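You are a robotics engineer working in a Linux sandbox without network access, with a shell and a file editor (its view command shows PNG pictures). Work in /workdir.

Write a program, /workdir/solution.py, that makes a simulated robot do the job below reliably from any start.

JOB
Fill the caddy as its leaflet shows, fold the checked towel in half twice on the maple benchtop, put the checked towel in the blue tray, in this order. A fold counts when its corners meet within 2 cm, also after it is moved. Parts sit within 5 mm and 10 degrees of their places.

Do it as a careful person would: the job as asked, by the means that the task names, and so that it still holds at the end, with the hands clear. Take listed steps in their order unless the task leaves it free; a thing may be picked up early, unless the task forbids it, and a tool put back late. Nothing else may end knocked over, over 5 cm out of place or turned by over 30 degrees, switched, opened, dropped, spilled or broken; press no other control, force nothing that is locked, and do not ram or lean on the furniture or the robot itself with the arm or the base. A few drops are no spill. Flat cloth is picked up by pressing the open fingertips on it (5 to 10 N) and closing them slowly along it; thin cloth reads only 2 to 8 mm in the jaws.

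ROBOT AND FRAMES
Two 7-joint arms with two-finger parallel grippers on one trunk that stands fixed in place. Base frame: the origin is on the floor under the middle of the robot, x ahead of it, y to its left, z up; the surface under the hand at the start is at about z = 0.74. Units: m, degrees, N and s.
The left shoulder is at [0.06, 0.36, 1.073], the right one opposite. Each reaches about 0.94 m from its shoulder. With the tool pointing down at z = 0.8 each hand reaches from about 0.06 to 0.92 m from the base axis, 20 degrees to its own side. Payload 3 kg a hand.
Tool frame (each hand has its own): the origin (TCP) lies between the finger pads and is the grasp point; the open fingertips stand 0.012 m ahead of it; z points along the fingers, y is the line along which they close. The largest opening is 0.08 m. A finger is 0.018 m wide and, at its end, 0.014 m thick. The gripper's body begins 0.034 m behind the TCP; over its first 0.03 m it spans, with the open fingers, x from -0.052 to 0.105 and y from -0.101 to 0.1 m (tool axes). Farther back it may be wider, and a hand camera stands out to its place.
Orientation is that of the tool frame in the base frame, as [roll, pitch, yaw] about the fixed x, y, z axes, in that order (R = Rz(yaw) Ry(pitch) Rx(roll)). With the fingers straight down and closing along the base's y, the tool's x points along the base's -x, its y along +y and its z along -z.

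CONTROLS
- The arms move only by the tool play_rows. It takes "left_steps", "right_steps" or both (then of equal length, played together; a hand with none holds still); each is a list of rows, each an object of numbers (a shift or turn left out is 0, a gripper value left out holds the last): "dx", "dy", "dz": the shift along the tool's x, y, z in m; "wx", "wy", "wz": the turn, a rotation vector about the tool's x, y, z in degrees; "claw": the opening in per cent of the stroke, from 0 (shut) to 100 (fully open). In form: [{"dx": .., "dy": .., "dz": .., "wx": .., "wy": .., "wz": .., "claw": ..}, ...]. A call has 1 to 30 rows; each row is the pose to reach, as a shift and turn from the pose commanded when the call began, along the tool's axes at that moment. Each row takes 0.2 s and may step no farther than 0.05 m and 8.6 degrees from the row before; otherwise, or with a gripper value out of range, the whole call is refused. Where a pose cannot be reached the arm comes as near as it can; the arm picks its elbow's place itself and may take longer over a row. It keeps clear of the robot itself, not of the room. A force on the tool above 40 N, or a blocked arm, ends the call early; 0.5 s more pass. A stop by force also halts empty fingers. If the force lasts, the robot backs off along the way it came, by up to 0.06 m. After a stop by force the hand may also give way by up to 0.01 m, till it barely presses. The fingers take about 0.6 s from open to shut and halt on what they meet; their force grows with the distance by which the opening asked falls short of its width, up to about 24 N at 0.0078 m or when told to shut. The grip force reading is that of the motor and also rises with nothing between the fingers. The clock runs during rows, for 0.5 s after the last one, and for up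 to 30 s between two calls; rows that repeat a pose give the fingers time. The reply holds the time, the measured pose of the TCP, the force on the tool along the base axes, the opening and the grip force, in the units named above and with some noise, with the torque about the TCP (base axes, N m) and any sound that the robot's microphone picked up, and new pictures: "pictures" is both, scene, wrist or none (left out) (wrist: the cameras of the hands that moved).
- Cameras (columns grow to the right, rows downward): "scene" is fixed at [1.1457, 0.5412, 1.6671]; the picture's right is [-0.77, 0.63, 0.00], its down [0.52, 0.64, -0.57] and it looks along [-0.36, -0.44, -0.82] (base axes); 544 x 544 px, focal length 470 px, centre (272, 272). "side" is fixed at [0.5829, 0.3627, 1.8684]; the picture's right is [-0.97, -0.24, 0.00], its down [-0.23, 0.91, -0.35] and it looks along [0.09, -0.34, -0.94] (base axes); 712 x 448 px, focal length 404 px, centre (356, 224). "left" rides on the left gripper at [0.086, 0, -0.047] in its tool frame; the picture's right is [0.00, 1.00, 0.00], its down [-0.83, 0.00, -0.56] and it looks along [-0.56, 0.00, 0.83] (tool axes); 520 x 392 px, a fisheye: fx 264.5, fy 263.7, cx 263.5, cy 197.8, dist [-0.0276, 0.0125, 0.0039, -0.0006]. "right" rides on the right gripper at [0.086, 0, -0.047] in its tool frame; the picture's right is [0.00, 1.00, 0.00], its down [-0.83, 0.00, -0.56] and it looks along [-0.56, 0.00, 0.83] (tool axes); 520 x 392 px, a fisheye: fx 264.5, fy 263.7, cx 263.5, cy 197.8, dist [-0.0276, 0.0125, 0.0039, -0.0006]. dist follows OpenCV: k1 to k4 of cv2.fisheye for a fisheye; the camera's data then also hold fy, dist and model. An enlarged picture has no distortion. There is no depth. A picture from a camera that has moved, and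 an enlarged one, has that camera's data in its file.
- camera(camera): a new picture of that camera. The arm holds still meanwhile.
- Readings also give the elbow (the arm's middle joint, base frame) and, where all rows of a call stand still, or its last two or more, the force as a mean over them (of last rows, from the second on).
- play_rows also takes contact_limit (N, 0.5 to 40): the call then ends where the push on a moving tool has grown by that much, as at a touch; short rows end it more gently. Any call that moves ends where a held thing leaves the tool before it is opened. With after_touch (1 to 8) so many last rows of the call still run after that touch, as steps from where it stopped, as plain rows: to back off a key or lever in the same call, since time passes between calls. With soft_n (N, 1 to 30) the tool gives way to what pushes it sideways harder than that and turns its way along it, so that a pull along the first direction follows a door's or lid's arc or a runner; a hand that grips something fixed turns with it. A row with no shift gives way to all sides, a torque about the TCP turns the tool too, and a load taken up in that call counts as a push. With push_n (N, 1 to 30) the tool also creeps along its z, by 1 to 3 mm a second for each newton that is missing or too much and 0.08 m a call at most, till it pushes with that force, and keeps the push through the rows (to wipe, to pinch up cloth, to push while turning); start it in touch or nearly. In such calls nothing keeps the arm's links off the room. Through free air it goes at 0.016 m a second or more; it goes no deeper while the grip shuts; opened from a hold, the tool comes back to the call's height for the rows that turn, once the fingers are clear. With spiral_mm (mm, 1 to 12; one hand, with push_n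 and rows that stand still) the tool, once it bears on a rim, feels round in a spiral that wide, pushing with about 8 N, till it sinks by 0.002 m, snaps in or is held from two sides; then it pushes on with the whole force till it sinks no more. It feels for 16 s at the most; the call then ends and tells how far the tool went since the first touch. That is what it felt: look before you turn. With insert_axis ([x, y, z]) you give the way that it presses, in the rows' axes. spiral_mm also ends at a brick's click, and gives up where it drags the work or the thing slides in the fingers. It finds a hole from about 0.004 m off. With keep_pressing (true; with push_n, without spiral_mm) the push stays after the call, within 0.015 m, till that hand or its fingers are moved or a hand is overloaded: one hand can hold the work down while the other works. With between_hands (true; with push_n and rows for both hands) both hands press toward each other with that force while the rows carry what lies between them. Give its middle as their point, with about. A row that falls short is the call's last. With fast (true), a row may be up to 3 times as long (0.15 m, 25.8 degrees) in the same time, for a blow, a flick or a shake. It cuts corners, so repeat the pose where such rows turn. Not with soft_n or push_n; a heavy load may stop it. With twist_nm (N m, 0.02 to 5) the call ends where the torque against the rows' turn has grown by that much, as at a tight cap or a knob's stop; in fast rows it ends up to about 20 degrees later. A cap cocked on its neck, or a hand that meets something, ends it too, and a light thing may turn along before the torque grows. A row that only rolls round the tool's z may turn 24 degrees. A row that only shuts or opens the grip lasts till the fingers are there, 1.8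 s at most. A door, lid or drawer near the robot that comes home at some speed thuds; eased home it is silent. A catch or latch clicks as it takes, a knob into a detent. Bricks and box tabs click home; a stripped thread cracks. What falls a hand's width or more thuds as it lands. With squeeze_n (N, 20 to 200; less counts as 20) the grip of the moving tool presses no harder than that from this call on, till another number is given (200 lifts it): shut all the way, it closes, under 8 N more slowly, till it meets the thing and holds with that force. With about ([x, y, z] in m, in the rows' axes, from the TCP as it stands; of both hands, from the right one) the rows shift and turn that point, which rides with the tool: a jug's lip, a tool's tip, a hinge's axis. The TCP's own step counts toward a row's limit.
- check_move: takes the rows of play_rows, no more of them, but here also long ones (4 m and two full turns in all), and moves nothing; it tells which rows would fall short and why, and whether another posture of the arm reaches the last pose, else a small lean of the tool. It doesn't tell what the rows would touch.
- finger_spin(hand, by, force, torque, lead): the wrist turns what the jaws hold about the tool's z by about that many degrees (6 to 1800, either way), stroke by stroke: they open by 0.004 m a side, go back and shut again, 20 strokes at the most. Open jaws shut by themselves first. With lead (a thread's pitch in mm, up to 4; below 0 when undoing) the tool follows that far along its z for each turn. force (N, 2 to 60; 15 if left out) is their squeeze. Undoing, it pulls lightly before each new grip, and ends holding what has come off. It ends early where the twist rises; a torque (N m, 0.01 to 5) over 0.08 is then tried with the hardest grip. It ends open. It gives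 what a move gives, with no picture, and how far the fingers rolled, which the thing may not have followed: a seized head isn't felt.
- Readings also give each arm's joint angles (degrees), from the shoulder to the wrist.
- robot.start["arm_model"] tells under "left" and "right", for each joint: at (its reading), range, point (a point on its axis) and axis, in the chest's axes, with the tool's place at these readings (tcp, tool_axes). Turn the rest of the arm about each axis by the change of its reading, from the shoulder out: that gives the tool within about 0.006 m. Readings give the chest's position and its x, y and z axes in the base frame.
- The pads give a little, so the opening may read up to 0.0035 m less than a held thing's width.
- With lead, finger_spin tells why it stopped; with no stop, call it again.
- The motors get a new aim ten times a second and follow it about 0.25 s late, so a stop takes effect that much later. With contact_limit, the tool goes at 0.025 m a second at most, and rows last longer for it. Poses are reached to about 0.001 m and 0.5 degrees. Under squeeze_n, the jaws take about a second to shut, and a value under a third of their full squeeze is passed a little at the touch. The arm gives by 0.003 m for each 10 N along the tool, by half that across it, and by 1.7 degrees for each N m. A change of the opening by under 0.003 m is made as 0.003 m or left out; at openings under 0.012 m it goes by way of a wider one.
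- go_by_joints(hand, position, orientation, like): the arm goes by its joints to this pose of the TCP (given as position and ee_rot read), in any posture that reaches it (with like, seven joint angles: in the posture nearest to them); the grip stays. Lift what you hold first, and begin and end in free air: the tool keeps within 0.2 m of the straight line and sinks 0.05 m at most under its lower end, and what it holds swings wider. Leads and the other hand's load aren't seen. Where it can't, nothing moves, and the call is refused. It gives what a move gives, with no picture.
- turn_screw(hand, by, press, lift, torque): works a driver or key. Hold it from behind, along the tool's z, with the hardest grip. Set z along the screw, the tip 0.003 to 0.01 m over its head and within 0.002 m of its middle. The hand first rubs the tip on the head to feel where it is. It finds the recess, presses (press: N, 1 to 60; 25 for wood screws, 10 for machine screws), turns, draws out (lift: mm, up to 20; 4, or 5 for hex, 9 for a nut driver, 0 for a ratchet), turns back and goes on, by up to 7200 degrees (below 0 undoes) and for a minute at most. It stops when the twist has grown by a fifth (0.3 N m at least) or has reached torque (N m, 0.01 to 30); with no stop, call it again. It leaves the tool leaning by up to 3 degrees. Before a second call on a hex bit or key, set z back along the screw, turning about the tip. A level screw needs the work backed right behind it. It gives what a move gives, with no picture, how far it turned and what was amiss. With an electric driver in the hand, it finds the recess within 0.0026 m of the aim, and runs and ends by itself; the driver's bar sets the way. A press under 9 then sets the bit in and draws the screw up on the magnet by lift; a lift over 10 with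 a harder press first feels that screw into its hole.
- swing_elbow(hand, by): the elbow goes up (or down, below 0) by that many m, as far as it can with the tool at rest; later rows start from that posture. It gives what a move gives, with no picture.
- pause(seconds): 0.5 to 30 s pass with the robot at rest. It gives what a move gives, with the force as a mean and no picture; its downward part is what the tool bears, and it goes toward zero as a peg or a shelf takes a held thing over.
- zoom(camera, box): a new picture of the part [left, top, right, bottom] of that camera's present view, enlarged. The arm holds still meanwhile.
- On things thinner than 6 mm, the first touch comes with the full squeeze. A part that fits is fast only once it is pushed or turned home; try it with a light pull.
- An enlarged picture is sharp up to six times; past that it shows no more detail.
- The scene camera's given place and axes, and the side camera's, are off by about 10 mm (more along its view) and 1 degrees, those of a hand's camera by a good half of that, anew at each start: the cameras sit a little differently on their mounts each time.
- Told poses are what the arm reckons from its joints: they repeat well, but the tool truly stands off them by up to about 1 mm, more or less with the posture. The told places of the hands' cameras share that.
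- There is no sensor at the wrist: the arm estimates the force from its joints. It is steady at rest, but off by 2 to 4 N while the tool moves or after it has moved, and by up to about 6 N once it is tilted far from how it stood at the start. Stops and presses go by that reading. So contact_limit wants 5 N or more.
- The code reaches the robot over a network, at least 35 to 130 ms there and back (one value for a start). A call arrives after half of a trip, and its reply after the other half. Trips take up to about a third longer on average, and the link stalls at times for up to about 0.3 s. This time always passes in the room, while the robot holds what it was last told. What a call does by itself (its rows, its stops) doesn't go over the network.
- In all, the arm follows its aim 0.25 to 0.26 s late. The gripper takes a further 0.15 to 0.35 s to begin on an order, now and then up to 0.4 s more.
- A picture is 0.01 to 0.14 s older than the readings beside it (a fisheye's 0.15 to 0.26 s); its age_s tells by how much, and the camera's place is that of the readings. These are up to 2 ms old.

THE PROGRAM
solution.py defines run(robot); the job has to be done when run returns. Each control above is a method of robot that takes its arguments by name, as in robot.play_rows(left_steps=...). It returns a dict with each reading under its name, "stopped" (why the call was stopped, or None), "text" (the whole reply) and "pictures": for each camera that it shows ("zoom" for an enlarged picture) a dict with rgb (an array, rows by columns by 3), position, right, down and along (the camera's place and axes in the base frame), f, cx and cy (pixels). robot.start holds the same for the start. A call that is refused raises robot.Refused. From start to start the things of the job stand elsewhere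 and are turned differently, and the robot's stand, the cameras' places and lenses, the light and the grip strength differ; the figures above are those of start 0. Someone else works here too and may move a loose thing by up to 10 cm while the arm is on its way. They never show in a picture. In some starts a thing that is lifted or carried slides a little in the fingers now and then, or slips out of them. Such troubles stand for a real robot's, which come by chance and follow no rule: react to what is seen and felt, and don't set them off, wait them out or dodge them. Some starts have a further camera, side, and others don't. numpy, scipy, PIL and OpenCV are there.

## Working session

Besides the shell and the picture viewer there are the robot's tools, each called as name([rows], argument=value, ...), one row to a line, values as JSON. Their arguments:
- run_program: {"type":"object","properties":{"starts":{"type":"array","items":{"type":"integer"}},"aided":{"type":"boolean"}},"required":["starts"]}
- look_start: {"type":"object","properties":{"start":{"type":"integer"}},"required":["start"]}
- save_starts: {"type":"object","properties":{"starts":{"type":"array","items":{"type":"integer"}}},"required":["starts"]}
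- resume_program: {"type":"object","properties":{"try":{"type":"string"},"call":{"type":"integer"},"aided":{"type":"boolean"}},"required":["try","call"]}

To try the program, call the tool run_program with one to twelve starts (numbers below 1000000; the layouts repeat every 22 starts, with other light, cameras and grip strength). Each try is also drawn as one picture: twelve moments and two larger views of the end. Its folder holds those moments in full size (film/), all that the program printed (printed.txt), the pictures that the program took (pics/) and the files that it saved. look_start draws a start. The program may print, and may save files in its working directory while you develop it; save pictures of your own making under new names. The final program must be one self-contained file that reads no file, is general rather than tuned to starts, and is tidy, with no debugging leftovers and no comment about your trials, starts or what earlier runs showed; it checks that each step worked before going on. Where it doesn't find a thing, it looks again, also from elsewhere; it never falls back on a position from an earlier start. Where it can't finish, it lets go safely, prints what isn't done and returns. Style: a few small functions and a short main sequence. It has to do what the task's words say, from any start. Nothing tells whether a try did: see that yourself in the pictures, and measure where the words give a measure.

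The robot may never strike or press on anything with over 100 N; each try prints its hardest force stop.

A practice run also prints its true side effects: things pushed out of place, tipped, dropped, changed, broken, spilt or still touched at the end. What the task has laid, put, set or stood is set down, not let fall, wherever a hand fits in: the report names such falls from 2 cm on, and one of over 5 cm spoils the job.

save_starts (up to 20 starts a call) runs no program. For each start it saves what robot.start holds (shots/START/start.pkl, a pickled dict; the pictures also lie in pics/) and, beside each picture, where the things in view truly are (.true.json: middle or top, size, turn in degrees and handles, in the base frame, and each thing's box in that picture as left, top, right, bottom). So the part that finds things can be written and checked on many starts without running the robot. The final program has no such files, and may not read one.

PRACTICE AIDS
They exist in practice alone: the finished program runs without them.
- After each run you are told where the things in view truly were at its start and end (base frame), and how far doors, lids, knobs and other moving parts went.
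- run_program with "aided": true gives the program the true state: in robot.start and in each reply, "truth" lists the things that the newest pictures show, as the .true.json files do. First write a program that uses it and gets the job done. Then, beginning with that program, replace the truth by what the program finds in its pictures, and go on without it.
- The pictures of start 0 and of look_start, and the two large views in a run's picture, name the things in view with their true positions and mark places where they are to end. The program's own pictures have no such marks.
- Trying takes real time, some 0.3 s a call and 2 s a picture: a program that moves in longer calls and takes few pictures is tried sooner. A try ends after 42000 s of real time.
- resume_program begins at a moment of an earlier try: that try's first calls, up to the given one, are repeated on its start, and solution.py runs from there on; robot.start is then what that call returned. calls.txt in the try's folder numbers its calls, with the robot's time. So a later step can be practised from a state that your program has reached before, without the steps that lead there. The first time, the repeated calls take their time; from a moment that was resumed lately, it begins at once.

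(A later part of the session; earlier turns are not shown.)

View /workdir/view/m.png

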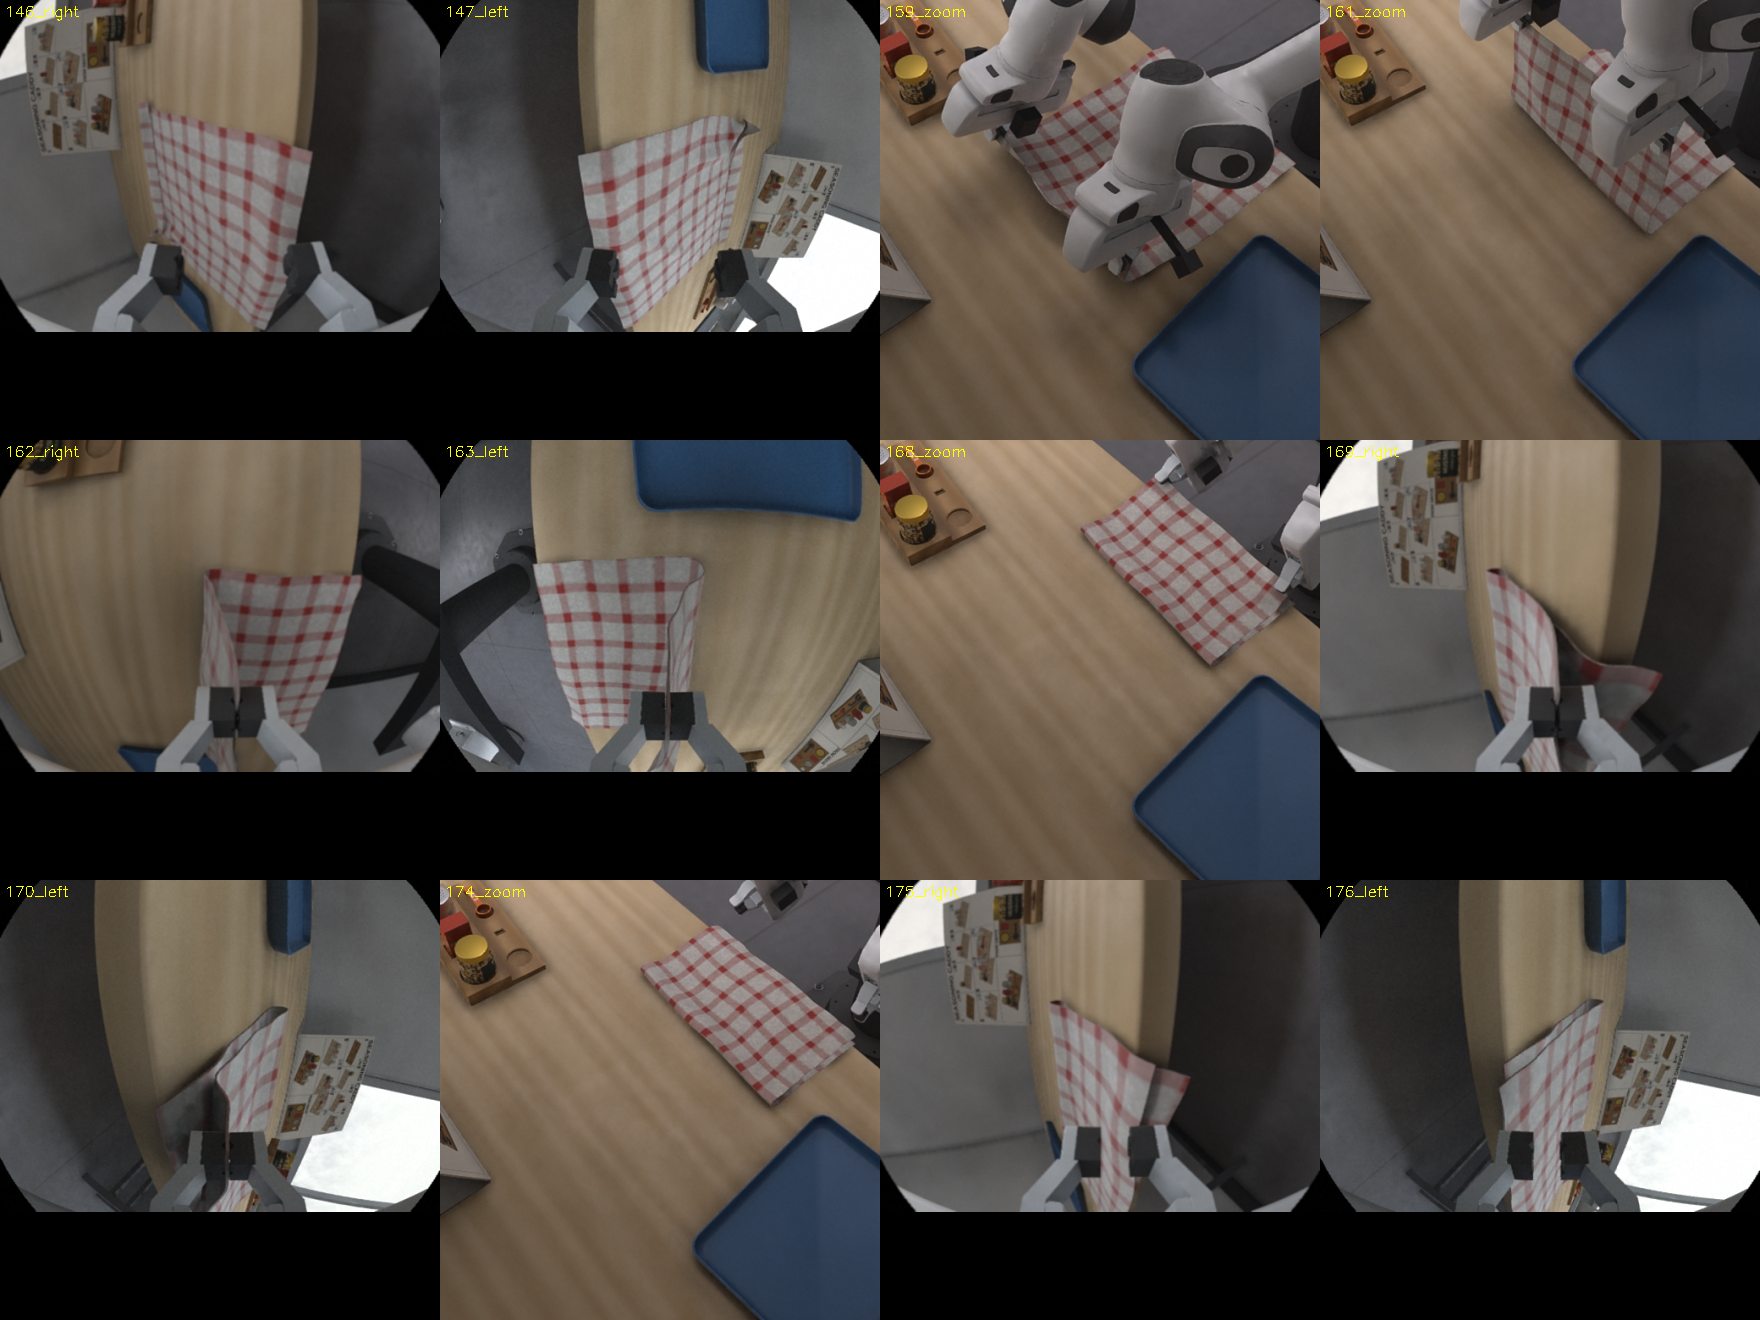

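```bash
cd /workdir && ls dev && ls && cat dev/base.py
```

```text
base.py
cloth0.py
cloth1.py
cloth2.py
crop.py
e1.py
e10.py
e11.py
e12.py
e13.py
e14.py
e15.py
e16.py
e17.py
e18.py
e19.py
e2.py
e20.py
e21.py
e22.py
e23.py
e24.py
e25.py
e26.py
e27.py
e28.py
e3.py
e4.py
e5.py
e6.py
e7.py
e8.py
e9.py
k2.py
kin.py
mont.py
ortho.py
ortho1.py
ortho2.py
plan1.py
dev
pics
runs
shots
solution.py
start0
view
import numpy as np, cv2, pickle, time
from scipy.spatial.transform import Rotation as Rot
TABLE=0.74
SIDE={'left':1,'right':-1}
def rotation(pose):
    pose=np.asarray(pose,float)
    return Rot.from_euler('ZYX',pose[...,3:]+[180,0,180],degrees=True)
def turn(a):
    c,s=np.cos(np.radians(a)),np.sin(np.radians(a)); return np.array([[c,-s],[s,c]])
class Bot:
    def __init__(s,robot): s.aim={}; s.robot=robot; s.r=robot.start; s.T={}; s.note(robot.start)
    def note(s,r):
        tr=r.get('truth') or []
        for t in (tr['things'] if isinstance(tr,dict) else tr): s.T[t['name']]=t
    def pose(s,h):
        ro,pi,ya=s.r[h+'_ee_rot']; low=-180-45*SIDE[h]
        p=np.r_[s.r[h+'_position'],(ya-180-low)%360+low,pi,ro%360-180]
        if h in s.aim and (rotation(s.aim[h]).inv()*rotation(p)).magnitude()<0.035: p[3:]=s.aim[h][3:]
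        return p
    def call(s,name,**k):
        r=getattr(s.robot,name)(**k)
        if 'left_position' in r: s.r=r
        if r.get('stopped'): print('   stopped:',r['stopped'][:75])
        s.note(r)
        return r
    def rows(s,h,path,claws):
        p0=s.pose(h); back=Rot.from_euler('xyz',s.r[h+'_ee_rot'],degrees=True).inv(); out=[]; s.aim[h]=np.array(path[-1],float)
        for p,c in zip(path,claws):
            row=dict(zip(('dx','dy','dz','wx','wy','wz'),map(float,np.r_[back.apply(p[:3]-p0[:3]),(back*rotation(p)).as_rotvec(degrees=True)])))
            if c is not None: row['claw']=float(c/0.08*100)
            out.append(row)
        return out
    def go(s,goals,step=0.04,claw=None,hold=0,**k):
        legs={h:np.vstack([s.pose(h),g]) for h,g in goals.items()}
        n=np.max([np.maximum(np.linalg.norm(np.diff(w[:,:3],axis=0),axis=1)/step,np.abs(np.diff(w[:,3:],axis=0)).sum(1)/7.5) for w in legs.values()],0)
        ts=np.concatenate([i+np.arange(1,m+1)/m for i,m in enumerate(np.maximum(np.ceil(n),1))]+[[len(n)]*hold])
        paths={h:np.array([np.interp(ts,np.arange(len(w)),c) for c in w.T]).T for h,w in legs.items()}
        for i in range(0,len(ts),30):
            r=s.call('play_rows',**{h+'_steps':s.rows(h,p[i:i+30],[claw]*30) for h,p in paths.items()},**k)
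            if r['stopped']: break
        for h,p in paths.items():
            if not r['stopped'] and not k and np.linalg.norm(s.pose(h)[:3]-p[-1,:3])>0.009: print("SHORT",h,p[-1],s.pose(h),stretch(h,p[-1]))
        return r
    def grip(s,hs,w,**k):
        return s.call('play_rows',**{h+'_steps':[{'claw':w/0.08*100}]*2 for h in hs.split()},**k)
    def show(s,tag,*hs):
        for h in hs: print(tag,'t',s.r['t'],h,s.pose(h).round(4).tolist(),'F',s.r[h+'_contact_force'],'w',s.r[h+'_gripper_width'],s.r[h+'_grip_force'],'q4,7',s.r[h+'_joint angles'][3::3])
    def towel(s,tag='',cam='scene',box=None):
        s.T.pop('checked towel',0)
        r=s.call('zoom',camera=cam,box=box) if box else s.call('camera',camera=cam)
        t=s.T.get('checked towel')
        if t:
            print(tag,'towel',t['own_corners'],t['lies_open'],t['top_z'],{k:v for k,v in t.items() if k not in('own_corners','lies_open','top_z','name','box','corners','centre')}); return np.array(t['own_corners'])
def up(p,dz): return np.asarray(p,float)+[0,0,dz,0,0,0]
def stretch(h,poses):
    poses=np.atleast_2d(poses); z=rotation(poses).apply([0,0,1])
    d=poses[:,:3]-0.207*z-[0.06,0.36*SIDE[h],1.073]
    a=(d*z).sum(1)
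    return np.hypot(a,np.linalg.norm(d-a[:,None]*z,axis=1)-0.088)
```

```bash
cd /workdir/dev && for f in cloth0.py cloth1.py cloth2.py e23.py e28.py e22.py e25.py; do echo "#### $f"; cat $f; done
```

```text
#### cloth0.py
BOX=[120,180,400,460]
def pinch(b,poses,w,force=7,n=10,quiet=True):
    b.go({h:[up(p,0.04)] for h,p in poses.items()},claw=w)
    for h,p in poses.items():
        b.go({h:[up(p,0.012)]},step=0.02)
        b.go({h:[up(p,-0.008)]},step=0.004,contact_limit=5)
        if not quiet: b.show(' touch',h)
        b.call('play_rows',push_n=force,**{h+'_steps':[{'claw':w/0.08*100}]*3+[{'claw':w/0.08*100*(1-(i+1)/n)} for i in range(n)]+[{'claw':0}]*3})
        b.show(' pinched',h)
def goto(b,*ps,**k):
    b.go({h:[p[h] for p in ps] for h in ps[0]},**k); print('   t',b.r['t'],'w',b.r['left_gripper_width'],b.r['right_gripper_width'],'F',b.r['left_contact_force'],b.r['right_contact_force'])
def pair(x,y,z,a,half,yl=45,yr=135,pitch=0):
    d=turn(a)@[0,half]
    return {'left':[x+d[0],y+d[1],z,a+yl,pitch,0],'right':[x-d[0],y-d[1],z,a+yr,pitch,0]}
def leaning(h,x,y,z,yaw,limit=0.70):
    d=np.array([x-0.06,y-0.36*SIDE[h]]); d/=np.linalg.norm(d)
    for lean in range(0,61,2):
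        R=Rot.from_rotvec(np.array([d[1],-d[0],0])*lean,degrees=True)*rotation([0,0,0,yaw,0,0])
        a,p,r=R.as_euler('ZYX',degrees=True)
        pose=np.array([x,y,z,yaw+(a-yaw)%360-180,p,r%360-180])
        if stretch(h,pose)[0]<limit: break
    return pose
def lpair(x,y,z,a,half,yl=45,yr=135):
    return {h:leaning(h,*p[:4]) for h,p in pair(x,y,z,a,half,yl,yr).items()}
def unpinch(b,h,w=0.044,force=4,slide=0.5):
    b.go({h:[up(b.pose(h),-0.015)]},step=0.004,contact_limit=5)
    b.call('play_rows',push_n=force,**{h+'_steps':[{'claw':w/0.08*100*t,'dy':w*slide*t} for t in np.arange(1,9)/8]}); b.show(' unpinched',h)
#### cloth1.py
def pinch2(b,poses,w=0.036,force=7,n=10,slide=0.0):
    b.go({h:[up(p,0.04),up(p,0.012)] for h,p in poses.items()},claw=w,step=0.03)
    for h,p in poses.items():
        b.go({h:[up(p,-0.008)]},step=0.004,contact_limit=5)
    t=np.r_[0,0,0,np.arange(1,n+1)/n,1,1,1]
    b.call('play_rows',push_n=force,**{h+'_steps':[{'claw':w/0.08*100*(1-s),'dy':-w*slide*s} for s in t] for h in poses})
    b.show(' pinched',*poses)
def unpinch2(b,hs,w=0.044,force=4,slide=0.5):
    for h in hs: b.go({h:[up(b.pose(h),-0.015)]},step=0.004,contact_limit=5)
    b.call('play_rows',push_n=force,**{h+'_steps':[{'claw':w/0.08*100*t,'dy':w*slide*t} for t in np.arange(1,9)/8] for h in hs}); b.show(' unpinched',*hs)
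def ends(x,y,z,a,half,pl=0,pr=None):
    d=turn(a)@[0,half]
    return {'left':np.array([x+d[0],y+d[1],z,a-90,pl,0]),'right':np.array([x-d[0],y-d[1],z,a+90,pl if pr is None else pr,0])}
def can(b,ps):
    r=b.robot.check_move(**{h+'_steps':b.rows(h,[p[h] for p in ps],[None]*30) for h in ps[0]}); return r['text']
def face(h,x,y,z,tilt,spin=0): return np.array([x,y,z,-90*SIDE[h],spin,-tilt*SIDE[h]])
def cams(b): b.call('camera',camera='right'); b.call('camera',camera='left')
def joints(b,h,p,like):
    p=np.asarray(p,float); b.aim[h]=p
    return b.call('go_by_joints',hand=h,position=p[:3].tolist(),orientation=rotation(p).as_euler('xyz',degrees=True).tolist(),like=like)
def post(b,tag=''): print(tag,b.r['t'],*[(np.round(b.r[h+'_joint angles']).astype(int).tolist(),np.round(b.r[h+'_elbow'],2).tolist()) for h in SIDE])
#### cloth2.py
OUT=[-40,60,58,140,-145,65,35]
def face(h,x,y,z,tilt,splay=9):
    s=SIDE[h]; t=np.radians(tilt)
    return np.array([x,y,z,s*(splay*np.sin(t)-90),-splay*np.cos(t),-tilt*s])
def overhang(c): return np.hypot(0.53-c[0],max(0.741-c[2],0))*np.sign(0.53-c[0])
#### e23.py
def run(robot):
    b=Bot(robot); t0=time.time(); S,D=0.042,0.032
    b.go({'left':[[0.5,0.45,1.0,-180,0,0]]})
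    c=b.towel('0','scene',BOX)
    R=np.array([c[0,0]+S,c[0,1]-D,0.753,0,0,0])
    b.go({'right':[up(R,0.1)]}); pinch2(b,{'right':R})
    goto(b,{'right':up(R,0.025)},{'right':[0.625,0.10,0.785,15,0,0]},step=0.015)
    c=b.towel('1','scene',BOX)
    d=c[3,:2]-c[0,:2]; a=np.degrees(np.arctan2(d[1],d[0])); print('a',a)
    L=np.r_[c[3,:2]+turn(a)@[-S,-D],0.753,a-180,0,0]
    while stretch('left',up(L,-0.005))[0]>0.712: L[4]-=1
    print(L,stretch('left',L))
    b.go({'left':[up(L,0.1)]}); b.call('camera',camera='left'); pinch2(b,{'left':L})
    b.towel('1','scene',BOX); b.call('camera',camera='left')
    H=0.154-S; Y=0.045
    P=lambda x,y,z,a:lpair(x,y,z,a,H,-90,90)
    goto(b,{h:up(b.pose(h),0.04) for h in SIDE},step=0.02)
    goto(b,P(0.70,0.10,0.90,-60),P(0.66,0.06,1.05,-30),P(0.60,Y,1.14,0),step=0.02)
    b.towel('3','scene',[120,40,480,400])
    goto(b,P(0.48,Y,1.12,0),P(0.48,Y,0.93,0),step=0.03)
    goto(b,P(0.62,Y,0.90,0),P(0.76,Y,0.83,0),P(0.815,Y,0.78,0),step=0.02)
    b.towel('4','scene',BOX); b.call('camera',camera='right');b.call('camera',camera='left')
    print(time.time()-t0,b.r['t'])
#### e28.py
def run(robot):
    b=Bot(robot); t0=time.time(); S=0.016; GX=0.515; K={'left':3,'right':0}
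    goto(b,{h:b.pose(h)+[0.012,0,0,0,-15,0] for h in SIDE},step=0.008)
    b.grip('left right',0.04)
    goto(b,{h:up(b.pose(h),0.06) for h in SIDE},step=0.012)
    c=b.towel('0','scene',BOX)
    Y={'left':c[2,1]-S,'right':c[1,1]+S}
    P=lambda x,z,t:{h:face(h,x,Y[h],z,t) for h in SIDE}
    goto(b,P(0.60,0.92,0),claw=0.045)
    for h in SIDE: joints(b,h,face(h,0.48,Y[h],0.85,50),OUT)
    post(b); c=b.towel('0','scene',BOX); cams(b)
    goto(b,P(0.46,0.76,75),P(0.49,0.745,80))
    goto(b,P(GX,0.743,80),step=0.01)
    b.grip('left right',0); b.show('grip',*SIDE)
    c=b.towel('1','scene',BOX); depth={'left':GX-c[2,0],'right':GX-c[1,0]}
    goto(b,P(0.53,0.80,60),P(0.55,0.95,20),P(0.48,1.13,0),step=0.03); post(b)
    goto(b,P(0.48,0.93,0),P(0.62,0.90,0),P(0.78,0.84,10),step=0.025)
    for x in(0.845,0.855,0.865):
        goto(b,P(x,0.80,24),step=0.012); c=b.towel('3','scene',BOX); o=[overhang(c[0]),overhang(c[3])]; print(x,o)
        if np.mean(o)<0.024: break
    goto(b,P(0.78,0.875,10),P(0.685,0.92,0),step=0.02)
    c=b.towel('peak','scene',BOX); cams(b)
    goto(b,P(0.62,0.865,25),step=0.015); post(b)
    goto(b,P(0.555,0.805,50),step=0.015); post(b)
    c=b.towel('4','scene',BOX)
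    G={h:face(h,0.53-overhang(c[K[h]])+depth[h]+0.006-0.004*SIDE[h],Y[h],0.768,65) for h in SIDE}; print(G)
    goto(b,G,step=0.01)
    b.towel('5','scene',BOX); cams(b)
    b.grip('left right',0.012)
    goto(b,{h:b.pose(h)+[-0.035,0,0.01,0,0,0] for h in SIDE},step=0.008)
    c=b.towel('6','scene',BOX); cams(b); post(b)
    print(time.time()-t0,b.r['t'])
#### e22.py
def run(robot):
    b=Bot(robot); t0=time.time(); h='right'; y0=b.pose(h)[1]; y1=0.192
    w=0.040; L=np.array([0.678,-0.100+0.028-w/2,0.756,-180,0,0])
    goto(b,{'left':[0.62,0.1,0.95,-135,0,0]},{'left':up(L,0.10)}); b.call('camera',camera='left')
    b.go({'left':[up(L,0.012)]},claw=w,step=0.03); b.call('camera',camera='left')
    b.go({'left':[up(L,-0.008)]},step=0.004,contact_limit=5); b.show('touch','left')
    t=np.r_[0,0,0,np.arange(1,11)/10,1,1,1]
    b.call('play_rows',push_n=6,left_steps=[{'claw':w/0.08*100*(1-s),'dy':-w*0.5*s} for s in t]); b.show('pinched','left')
    b.towel('1','scene',BOX); b.call('camera',camera='left')
    yl=b.pose('left')[1]
    m=(y0+y1)/2; r=(y1-y0)/2
    def arc(a):
        s,c=np.sin(np.radians(a)),np.cos(np.radians(a))
        return {'right':face(h,0.516,m-r*c,0.75+0.022*a/180+0.8*r*s,90,-a),'left':np.array([0.678,m-(m-yl)*c,0.76+0.02*a/180+0.8*(m-yl)*s,-180,0,max(a-90,0)/90*25])}
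    for a0 in (0,45,90,135):
        goto(b,*[arc(a) for a in np.arange(a0+7.5,a0+46,7.5)])
        b.towel('2','scene',BOX); b.call('camera',camera='left')
    b.call('camera',camera='right')
    b.grip('left right',0.02); b.call('camera',camera='left')
    goto(b,{h:b.pose(h)+[-0.035,0,0.0,0,0,0],'left':b.pose('left')+[0,0.03,0.02,0,0,0]},step=0.008)
    goto(b,{'left':[0.6,0.25,0.9,-180,0,0]})
    b.towel('6','scene',BOX); b.call('camera',camera='right'); b.call('camera',camera='left')
    print(time.time()-t0,b.r['t'])
#### e25.py
def fold2(b,c):
    h='right'; y0=max(c[0,1],c[1,1])+0.014; GX=0.516
    goto(b,{'left':[0.55,0.3,0.95,-90,0,0],'right':face(h,0.48,y0,0.748,90)},claw=0.04)
    goto(b,{h:face(h,GX,y0,0.745,90)},step=0.01)
    b.grip(h,0); b.show('grip',h); c=b.towel('1','scene',BOX)
    w=0.040; L=np.array([0.682,c[:2,1].mean()+0.030-w/2,0.757,-180,0,0])
    goto(b,{'left':[0.62,0.1,0.95,-135,0,0]},{'left':up(L,0.10)}); b.call('camera',camera='left')
    b.go({'left':[up(L,0.004)]},claw=w,step=0.02); b.call('camera',camera='left')
    t=np.r_[0,0,0,0,0,np.arange(1,11)/10,1,1,1,1]
    b.call('play_rows',push_n=6,left_steps=[{'claw':w/0.08*100*(1-s),'dy':-w*0.25*s} for s in t]); b.show('pinched','left')
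    c=b.towel('1','scene',BOX); b.call('camera',camera='left')
    yl=b.pose('left')[1]; y1=c[2:,1].mean()-(y0-c[:2,1].mean())-0.012; x1=GX+c[2:,0].mean()-c[:2,0].mean()
    m=(y0+y1)/2; r=(y1-y0)/2
    def arc(a):
        s,co=np.sin(np.radians(a)),np.cos(np.radians(a))
        return {'right':face(h,GX+(x1-GX)*a/180,m-r*co,0.75+0.02*a/180+0.85*r*s,90,-a),'left':np.array([0.682,m+0.005-(m+0.005-yl)*co,0.76+0.02*a/180+0.85*(m-yl)*s,-180,0,max(a-90,0)/90*25])}
    for a0 in (0,90):
        goto(b,*[arc(a) for a in np.arange(a0+7.5,a0+91,7.5)])
        b.towel('2','scene',BOX); b.call('camera',camera='left')
    b.call('camera',camera='right')
    b.grip('left',0.02); goto(b,{'left':b.pose('left')+[0,0.03,0.02,0,0,0]},{'left':[0.62,0.25,0.92,-180,0,0]},step=0.015)
    b.towel('3','scene',BOX); cams(b)
    b.grip(h,0.012); b.towel('4','scene',BOX)
    goto(b,{h:b.pose(h)+[-0.035,0,0.0,0,0,0]},step=0.008)
    b.towel('6','scene',BOX); cams(b)
def run(robot):
    b=Bot(robot); t0=time.time(); S=0.016; K={'left':3,'right':0}
    Y={h:b.pose(h)[1] for h in SIDE}
    P=lambda x,z,t:{h:face(h,x,Y[h],z,t) for h in SIDE}
    goto(b,P(0.78,0.88,5),P(0.856,0.84,18),step=0.02)
    c=b.towel('3','scene',BOX)
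    Y={h:Y[h]-0.003 for h in SIDE}
    goto(b,P(0.785,0.89,5),P(0.69,0.92,0),step=0.02)
    c=b.towel('peak','scene',BOX); cams(b)
    goto(b,P(0.625,0.865,25),P(0.565,0.81,50),step=0.015)
    c=b.towel('4','scene',BOX)
    over={h:np.hypot(0.53-c[K[h],0],0.742-c[K[h],2]) for h in SIDE}
    G={h:face(h,0.53-over[h]+0.004-0.002*SIDE[h],Y[h],0.768,65) for h in SIDE}; print(G)
    goto(b,G,step=0.01)
    b.towel('5','scene',BOX); cams(b)
    b.grip('left right',0.012)
    goto(b,{h:b.pose(h)+[-0.035,0,0.01,0,0,0] for h in SIDE},step=0.008)
    c=b.towel('6','scene',BOX); cams(b)
    fold2(b,c)
    print(time.time()-t0,b.r['t'])
```

```bash
cd /workdir/dev && for f in plan1.py e3.py crop.py ortho.py mont.py kin.py; do echo "#### $f"; cat $f; done
```

```text
#### plan1.py
def block(x,y,z,n=(3,3,3)):
    return np.stack(np.meshgrid(*[np.linspace(*r,k) for r,k in zip((x,y,z),n)]),-1).reshape(-1,3)
def hand_points(w):
    f=np.array([[x,s*(w/2+t),z] for s in(-1,1) for x in(-.01,0,.01) for t,z in((0,.012),(.014,.012),(.014,-.004),(.02,-.013),(.026,-.022),(.026,-.034))])
    return np.vstack([f,block((-.019,.019),(-.1,.1),(-.034,-.034),(3,17,1)),block((-.024,.024),(-.1,.1),(-.07,-.07),(2,11,1)),
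        block((-.055,-.03),(-.018,.018),(-.046,-.083),(2,3,2)),[[x,y,z] for y in(-.014,0,.014) for x,z in((.098,-.049),(.077,-.062),(.111,-.07))]])
PARTS={'mustard':dict(name='wholegrain mustard pot',size=(.054,.054,.076),round=True,seat=(-.0896,.030,.006)),
 'tin':dict(name='cayenne tin',size=(.03,.043,.078),round=False,seat=(-.0255,.030,.006)),
 'starch':dict(name='cornstarch shaker',size=(.049,.049,.086),round=True,seat=(.0366,.030,.006)),
 'salt':dict(name='small salt shaker',size=(.034,.034,.068),round=True,seat=(.1005,.030,.006)),
 'tbsp':dict(name='tablespoon scoop',size=(.09,.037,.02),round=False,seat=(-.0638,-.040,.008)),
 'tsp':dict(name='teaspoon scoop',size=(.079,.026,.016),round=False,seat=(.0628,-.040,.008))}
def clearance(pts,solids):
    gap=pts[...,2]-TABLE+0.01
    for (x,y,yaw),(a,b,h),rnd in solids:
        q=(pts[...,:2]-[x,y])@turn(yaw)
        if rnd: d=np.linalg.norm(q,axis=-1)-a/2
        else: d=(np.abs(q)-[a/2,b/2]).max(-1)
        gap=np.minimum(gap,np.maximum(d,pts[...,2]-TABLE-h))
    return gap.min(-1)
def score(poses,w,solids):
    pts=np.einsum('nij,kj->nki',rotation(poses).as_matrix(),hand_points(w))+poses[:,None,:3]
    gap=clearance(pts,solids)
    reach=0.717-stretch('right',poses)
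    spin=poses[:,3]-np.degrees(np.arctan2(poses[:,1]+.36,poses[:,0]-.06))
    return np.where((spin>-105)&(spin<195),np.minimum(np.minimum(gap,reach*0.8),0.012),-1)
def seat_of(caddy,k):
    return np.r_[caddy[:2]+turn(caddy[2])@PARTS[k]['seat'][:2],caddy[2]]
def plan(k,where,caddy,done):
    P=PARTS[k]; a,b,h=P['size']; at=where[k]; seat=seat_of(caddy,k)
    solids=[(where[j],PARTS[j]['size'],PARTS[j]['round']) for j in where if j!=k and j not in done]
    solids+=[(seat_of(caddy,j),np.add(PARTS[j]['size'],[0,0,PARTS[j]['seat'][2]]),PARTS[j]['round']) for j in done]
    solids+=[(np.r_[caddy[:2]+turn(caddy[2])@[0,.03],caddy[2]],(.26,.076,.026),False),(caddy,(.26,.136,.012),False)]
    if k in('tbsp','tsp'):
        w=0.012; opts=[(np.array([u,0]),h+0.004,[yaw],0,roll*s) for u in (0.005,0.015,0.025) for yaw,s in((180,1),(0,-1)) for roll in (10,15,20,25)]
    else:
        w=a; opts=[(np.zeros(2),h-0.009,np.arange(0,360,10) if P['round'] else [90,270],p,0) for p in range(-35,36,5)]
    best=None
    for off,z,yaws,pitch,roll in opts:
        ends=[]
        for (x,y,yaw),dz,op in((at,0,w+0.016),(seat,P['seat'][2],w+0.008)):
            xy=np.array([x,y])+turn(yaw)@off
            poses=np.array([[*xy,TABLE+z+dz,(yaw+t+135)%360-135,pitch,roll] for t in yaws])
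            ends.append((poses,score(poses,op,solids)))
        (A,sa),(B,sb)=ends
        tot=np.minimum(sa[:,None],sb[None])+0.1*(sa[:,None]+sb[None])-1e-5*np.abs(A[:,None,3]-B[None,:,3])-4e-5*(abs(pitch)+abs(roll))-5e-6*np.abs(A[:,None,3])
        if not P['round']: tot=np.where(np.eye(len(A))>0,tot,-9)
        i,j=np.unravel_index(tot.argmax(),tot.shape)
        if best is None or tot[i,j]>best[0]: best=(tot[i,j],A[i],B[j],w,sa[i],sb[j])
    return best
def truth_state(T):
    f=lambda n:np.r_[T[n]['centre'][:2],T[n]['yaw']]
    return {k:f(P['name']) for k,P in PARTS.items()},f('seasoning caddy')
#### e3.py
def fill(b):
    h='right'; done=[]
    b.go({h:[[0.68,-0.28,1.0,0,0,0]]})
    for k,P in PARTS.items():
        b.call('camera',camera='right')
        where,caddy=truth_state(b.T)
        _,A,B,w,sa,sb=plan(k,where,caddy,done)
        print(k,where[k],A.round(3),B.round(3),sa,sb)
        b.go({h:[up(A,0.11)]},claw=min(w+0.016,0.08))
        b.call('camera',camera='right')
        where2,caddy=truth_state(b.T)
        if np.abs(where2[k]-where[k])[:2].max()>0.002:
            print('MOVED',where2[k]); where=where2
            _,A,B,w,sa,sb=plan(k,where,caddy,done)
            b.go({h:[up(A,0.11)]},claw=min(w+0.016,0.08))
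        b.go({h:[up(A,0.02)]},step=0.03)
        b.go({h:[A]},step=0.01)
        b.grip(h,0); b.show(' grip',h)
        lift=0.10
        b.go({h:[up(A,lift),up(B,lift-0.006)]},step=0.025)
        b.go({h:[up(B,0.03)]},step=0.02)
        b.go({h:[up(B,0.026 if w>0.02 else 0.012)]},step=0.02)
        b.call('camera',camera='right'); b.show(' over',h); print('  ',b.T[P['name']],seat_of(caddy,k))
        b.go({h:[up(B,-0.005)]},step=0.004,contact_limit=6); b.show(' in',h)
        b.grip(h,w+0.008)
        b.go({h:[up(b.pose(h),0.10)]},step=0.02)
        b.call('camera',camera='right'); t=b.T[P['name']]; print('  ',t,seat_of(truth_state(b.T)[1],k))
        done.append(k)
    b.go({h:[[0.65,-0.3,1.0,0,0,0]]})
def run(robot):
    b=Bot(robot); t0=time.time()
    fill(b); b.call('camera',camera='scene')
    print(time.time()-t0)
#### crop.py
import sys,cv2,numpy as np,json
def load(f):
    p=json.load(open(f+'.json')); p['rgb']=cv2.imread(f+'.png'); return p
def proj(p,X):
    d=np.asarray(X)-np.array(p['position']); A=np.array([p['right'],p['down'],p['along']]); c=d@A.T
    xy=c[...,:2]/c[...,2:]
    if p.get('dist') is not None and len(p.get('dist')):
        r=np.linalg.norm(xy,axis=-1,keepdims=True)+1e-9; t=np.arctan(r); k=p['dist']
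        xy=xy/r*t*(1+k[0]*t**2+k[1]*t**4+k[2]*t**6+k[3]*t**8)
    return xy*[p['f'],p.get('fy',p['f'])]+[p['cx'],p['cy']]
def crop(f,X,r=0.07,n=400):
    p=load(f); c=proj(p,X); s=p['f']*r/np.linalg.norm(np.array(X)-p['position'])
    g=np.linspace(-s,s,n); U,V=np.meshgrid(c[0]+g,c[1]+g)
    im=cv2.remap(p['rgb'],U.astype('f4'),V.astype('f4'),cv2.INTER_CUBIC); im=cv2.convertScaleAbs(im,alpha=1.3)
    cv2.circle(im,(n//2,n//2),3,(0,255,0),-1); cv2.putText(im,f[5:8]+f.split('/')[-1],(4,16),0,0.5,(0,255,255),1); return im
def sheet(ims,cols=4):
    while len(ims)%cols: ims.append(np.zeros_like(ims[0]))
    cv2.imwrite('view/z.png',np.vstack([np.hstack(ims[i:i+cols]) for i in range(0,len(ims),cols)]))
#### ortho.py
import sys; sys.path.insert(0,'dev')
from crop import *
def ortho(f,x=(0.48,0.95),y=(-0.18,0.26),z=0.742,res=0.0006):
    p=load(f); X,Y=np.meshgrid(np.arange(x[1],x[0],-res),np.arange(y[1],y[0],-res),indexing='ij')
    uv=proj(p,np.stack([X,Y,X*0+z],-1)).astype('f4')
    return cv2.remap(p['rgb'],uv[...,0],uv[...,1],cv2.INTER_CUBIC)
if __name__=='__main__':
    sheet([cv2.convertScaleAbs(ortho(f),alpha=1.3) for f in sys.argv[1:]],2)
#### mont.py
import sys,cv2,numpy as np,glob
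# usage: mont.py out cols size files...
out,cols,size=sys.argv[1],int(sys.argv[2]),int(sys.argv[3]); fs=sys.argv[4:]
ims=[]
for f in fs:
    im=cv2.imread(f); s=size/max(im.shape[:2]); im=cv2.resize(im,None,fx=s,fy=s,interpolation=cv2.INTER_AREA if s<1 else cv2.INTER_CUBIC)
    cv2.putText(im,f.split('/')[-1][:-4],(4,16),0,0.5,(0,255,255),1); ims.append(im)
H=max(i.shape[0] for i in ims)
ims=[cv2.copyMakeBorder(i,0,H-i.shape[0],0,size-i.shape[1],0) for i in ims]
while len(ims)%cols: ims.append(np.zeros_like(ims[0]))
cv2.imwrite(out,np.vstack([np.hstack(ims[i:i+cols]) for i in range(0,len(ims),cols)]))
#### kin.py
import numpy as np, pickle
from scipy.spatial.transform import Rotation as Rot
from scipy.optimize import least_squares
S=pickle.load(open('/workdir/shots/0/start.pkl','rb'))
def fk(h,q,links=False):
    m=S['arm_model'][h]; R=np.eye(3); t=np.zeros(3); pts=[]
    for a,p,q0,qi in zip(m['axis'],m['point'],m['at'],q):
        pts.append(R@p+t+S['chest position'])
        Ri=Rot.from_rotvec(np.array(a)/np.linalg.norm(a)*np.radians(qi-q0)).as_matrix()
        t=t+R@(np.array(p)-Ri@p); R=R@Ri
    out=R@m['tcp']+t+S['chest position'], R@np.array(m['tool_axes']).T
    return out+(pts,) if links else out
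def tool(yaw=0,tilt=0):
    return Rot.from_euler('ZY',[yaw,180-tilt],degrees=True).as_matrix()
def ik(h,p,R,q0=None):
    m=S['arm_model'][h]; lo,hi=np.array(m['range']).T
    q0=np.array(m['at'] if q0 is None else q0,float)
    def res(q):
        P,Q=fk(h,q); return np.r_[(P-p)*1000,Rot.from_matrix(Q@R.T).as_rotvec()*300,(q-q0)*0.002]
    s=least_squares(res,q0,bounds=(lo,hi)); return s.x,np.linalg.norm(s.fun[:6])
if __name__=='__main__':
    print(tool(0,30).round(2))
    for tilt in (0,10,15,20,25,30,35,40):
        row=[]
        for z in (0.752,0.82,0.92):
          for y in (-0.36,-0.2,-0.1,0):
            lo,hi=0.6,1.1
            for _ in range(8):
                x=(lo+hi)/2; q,e=ik('right',np.array([x,y,z]),tool(0,tilt))
                if e<1 and q[3]>35: lo=x
                else: hi=x
            row.append(round(lo,3))
        print(tilt,row)
```

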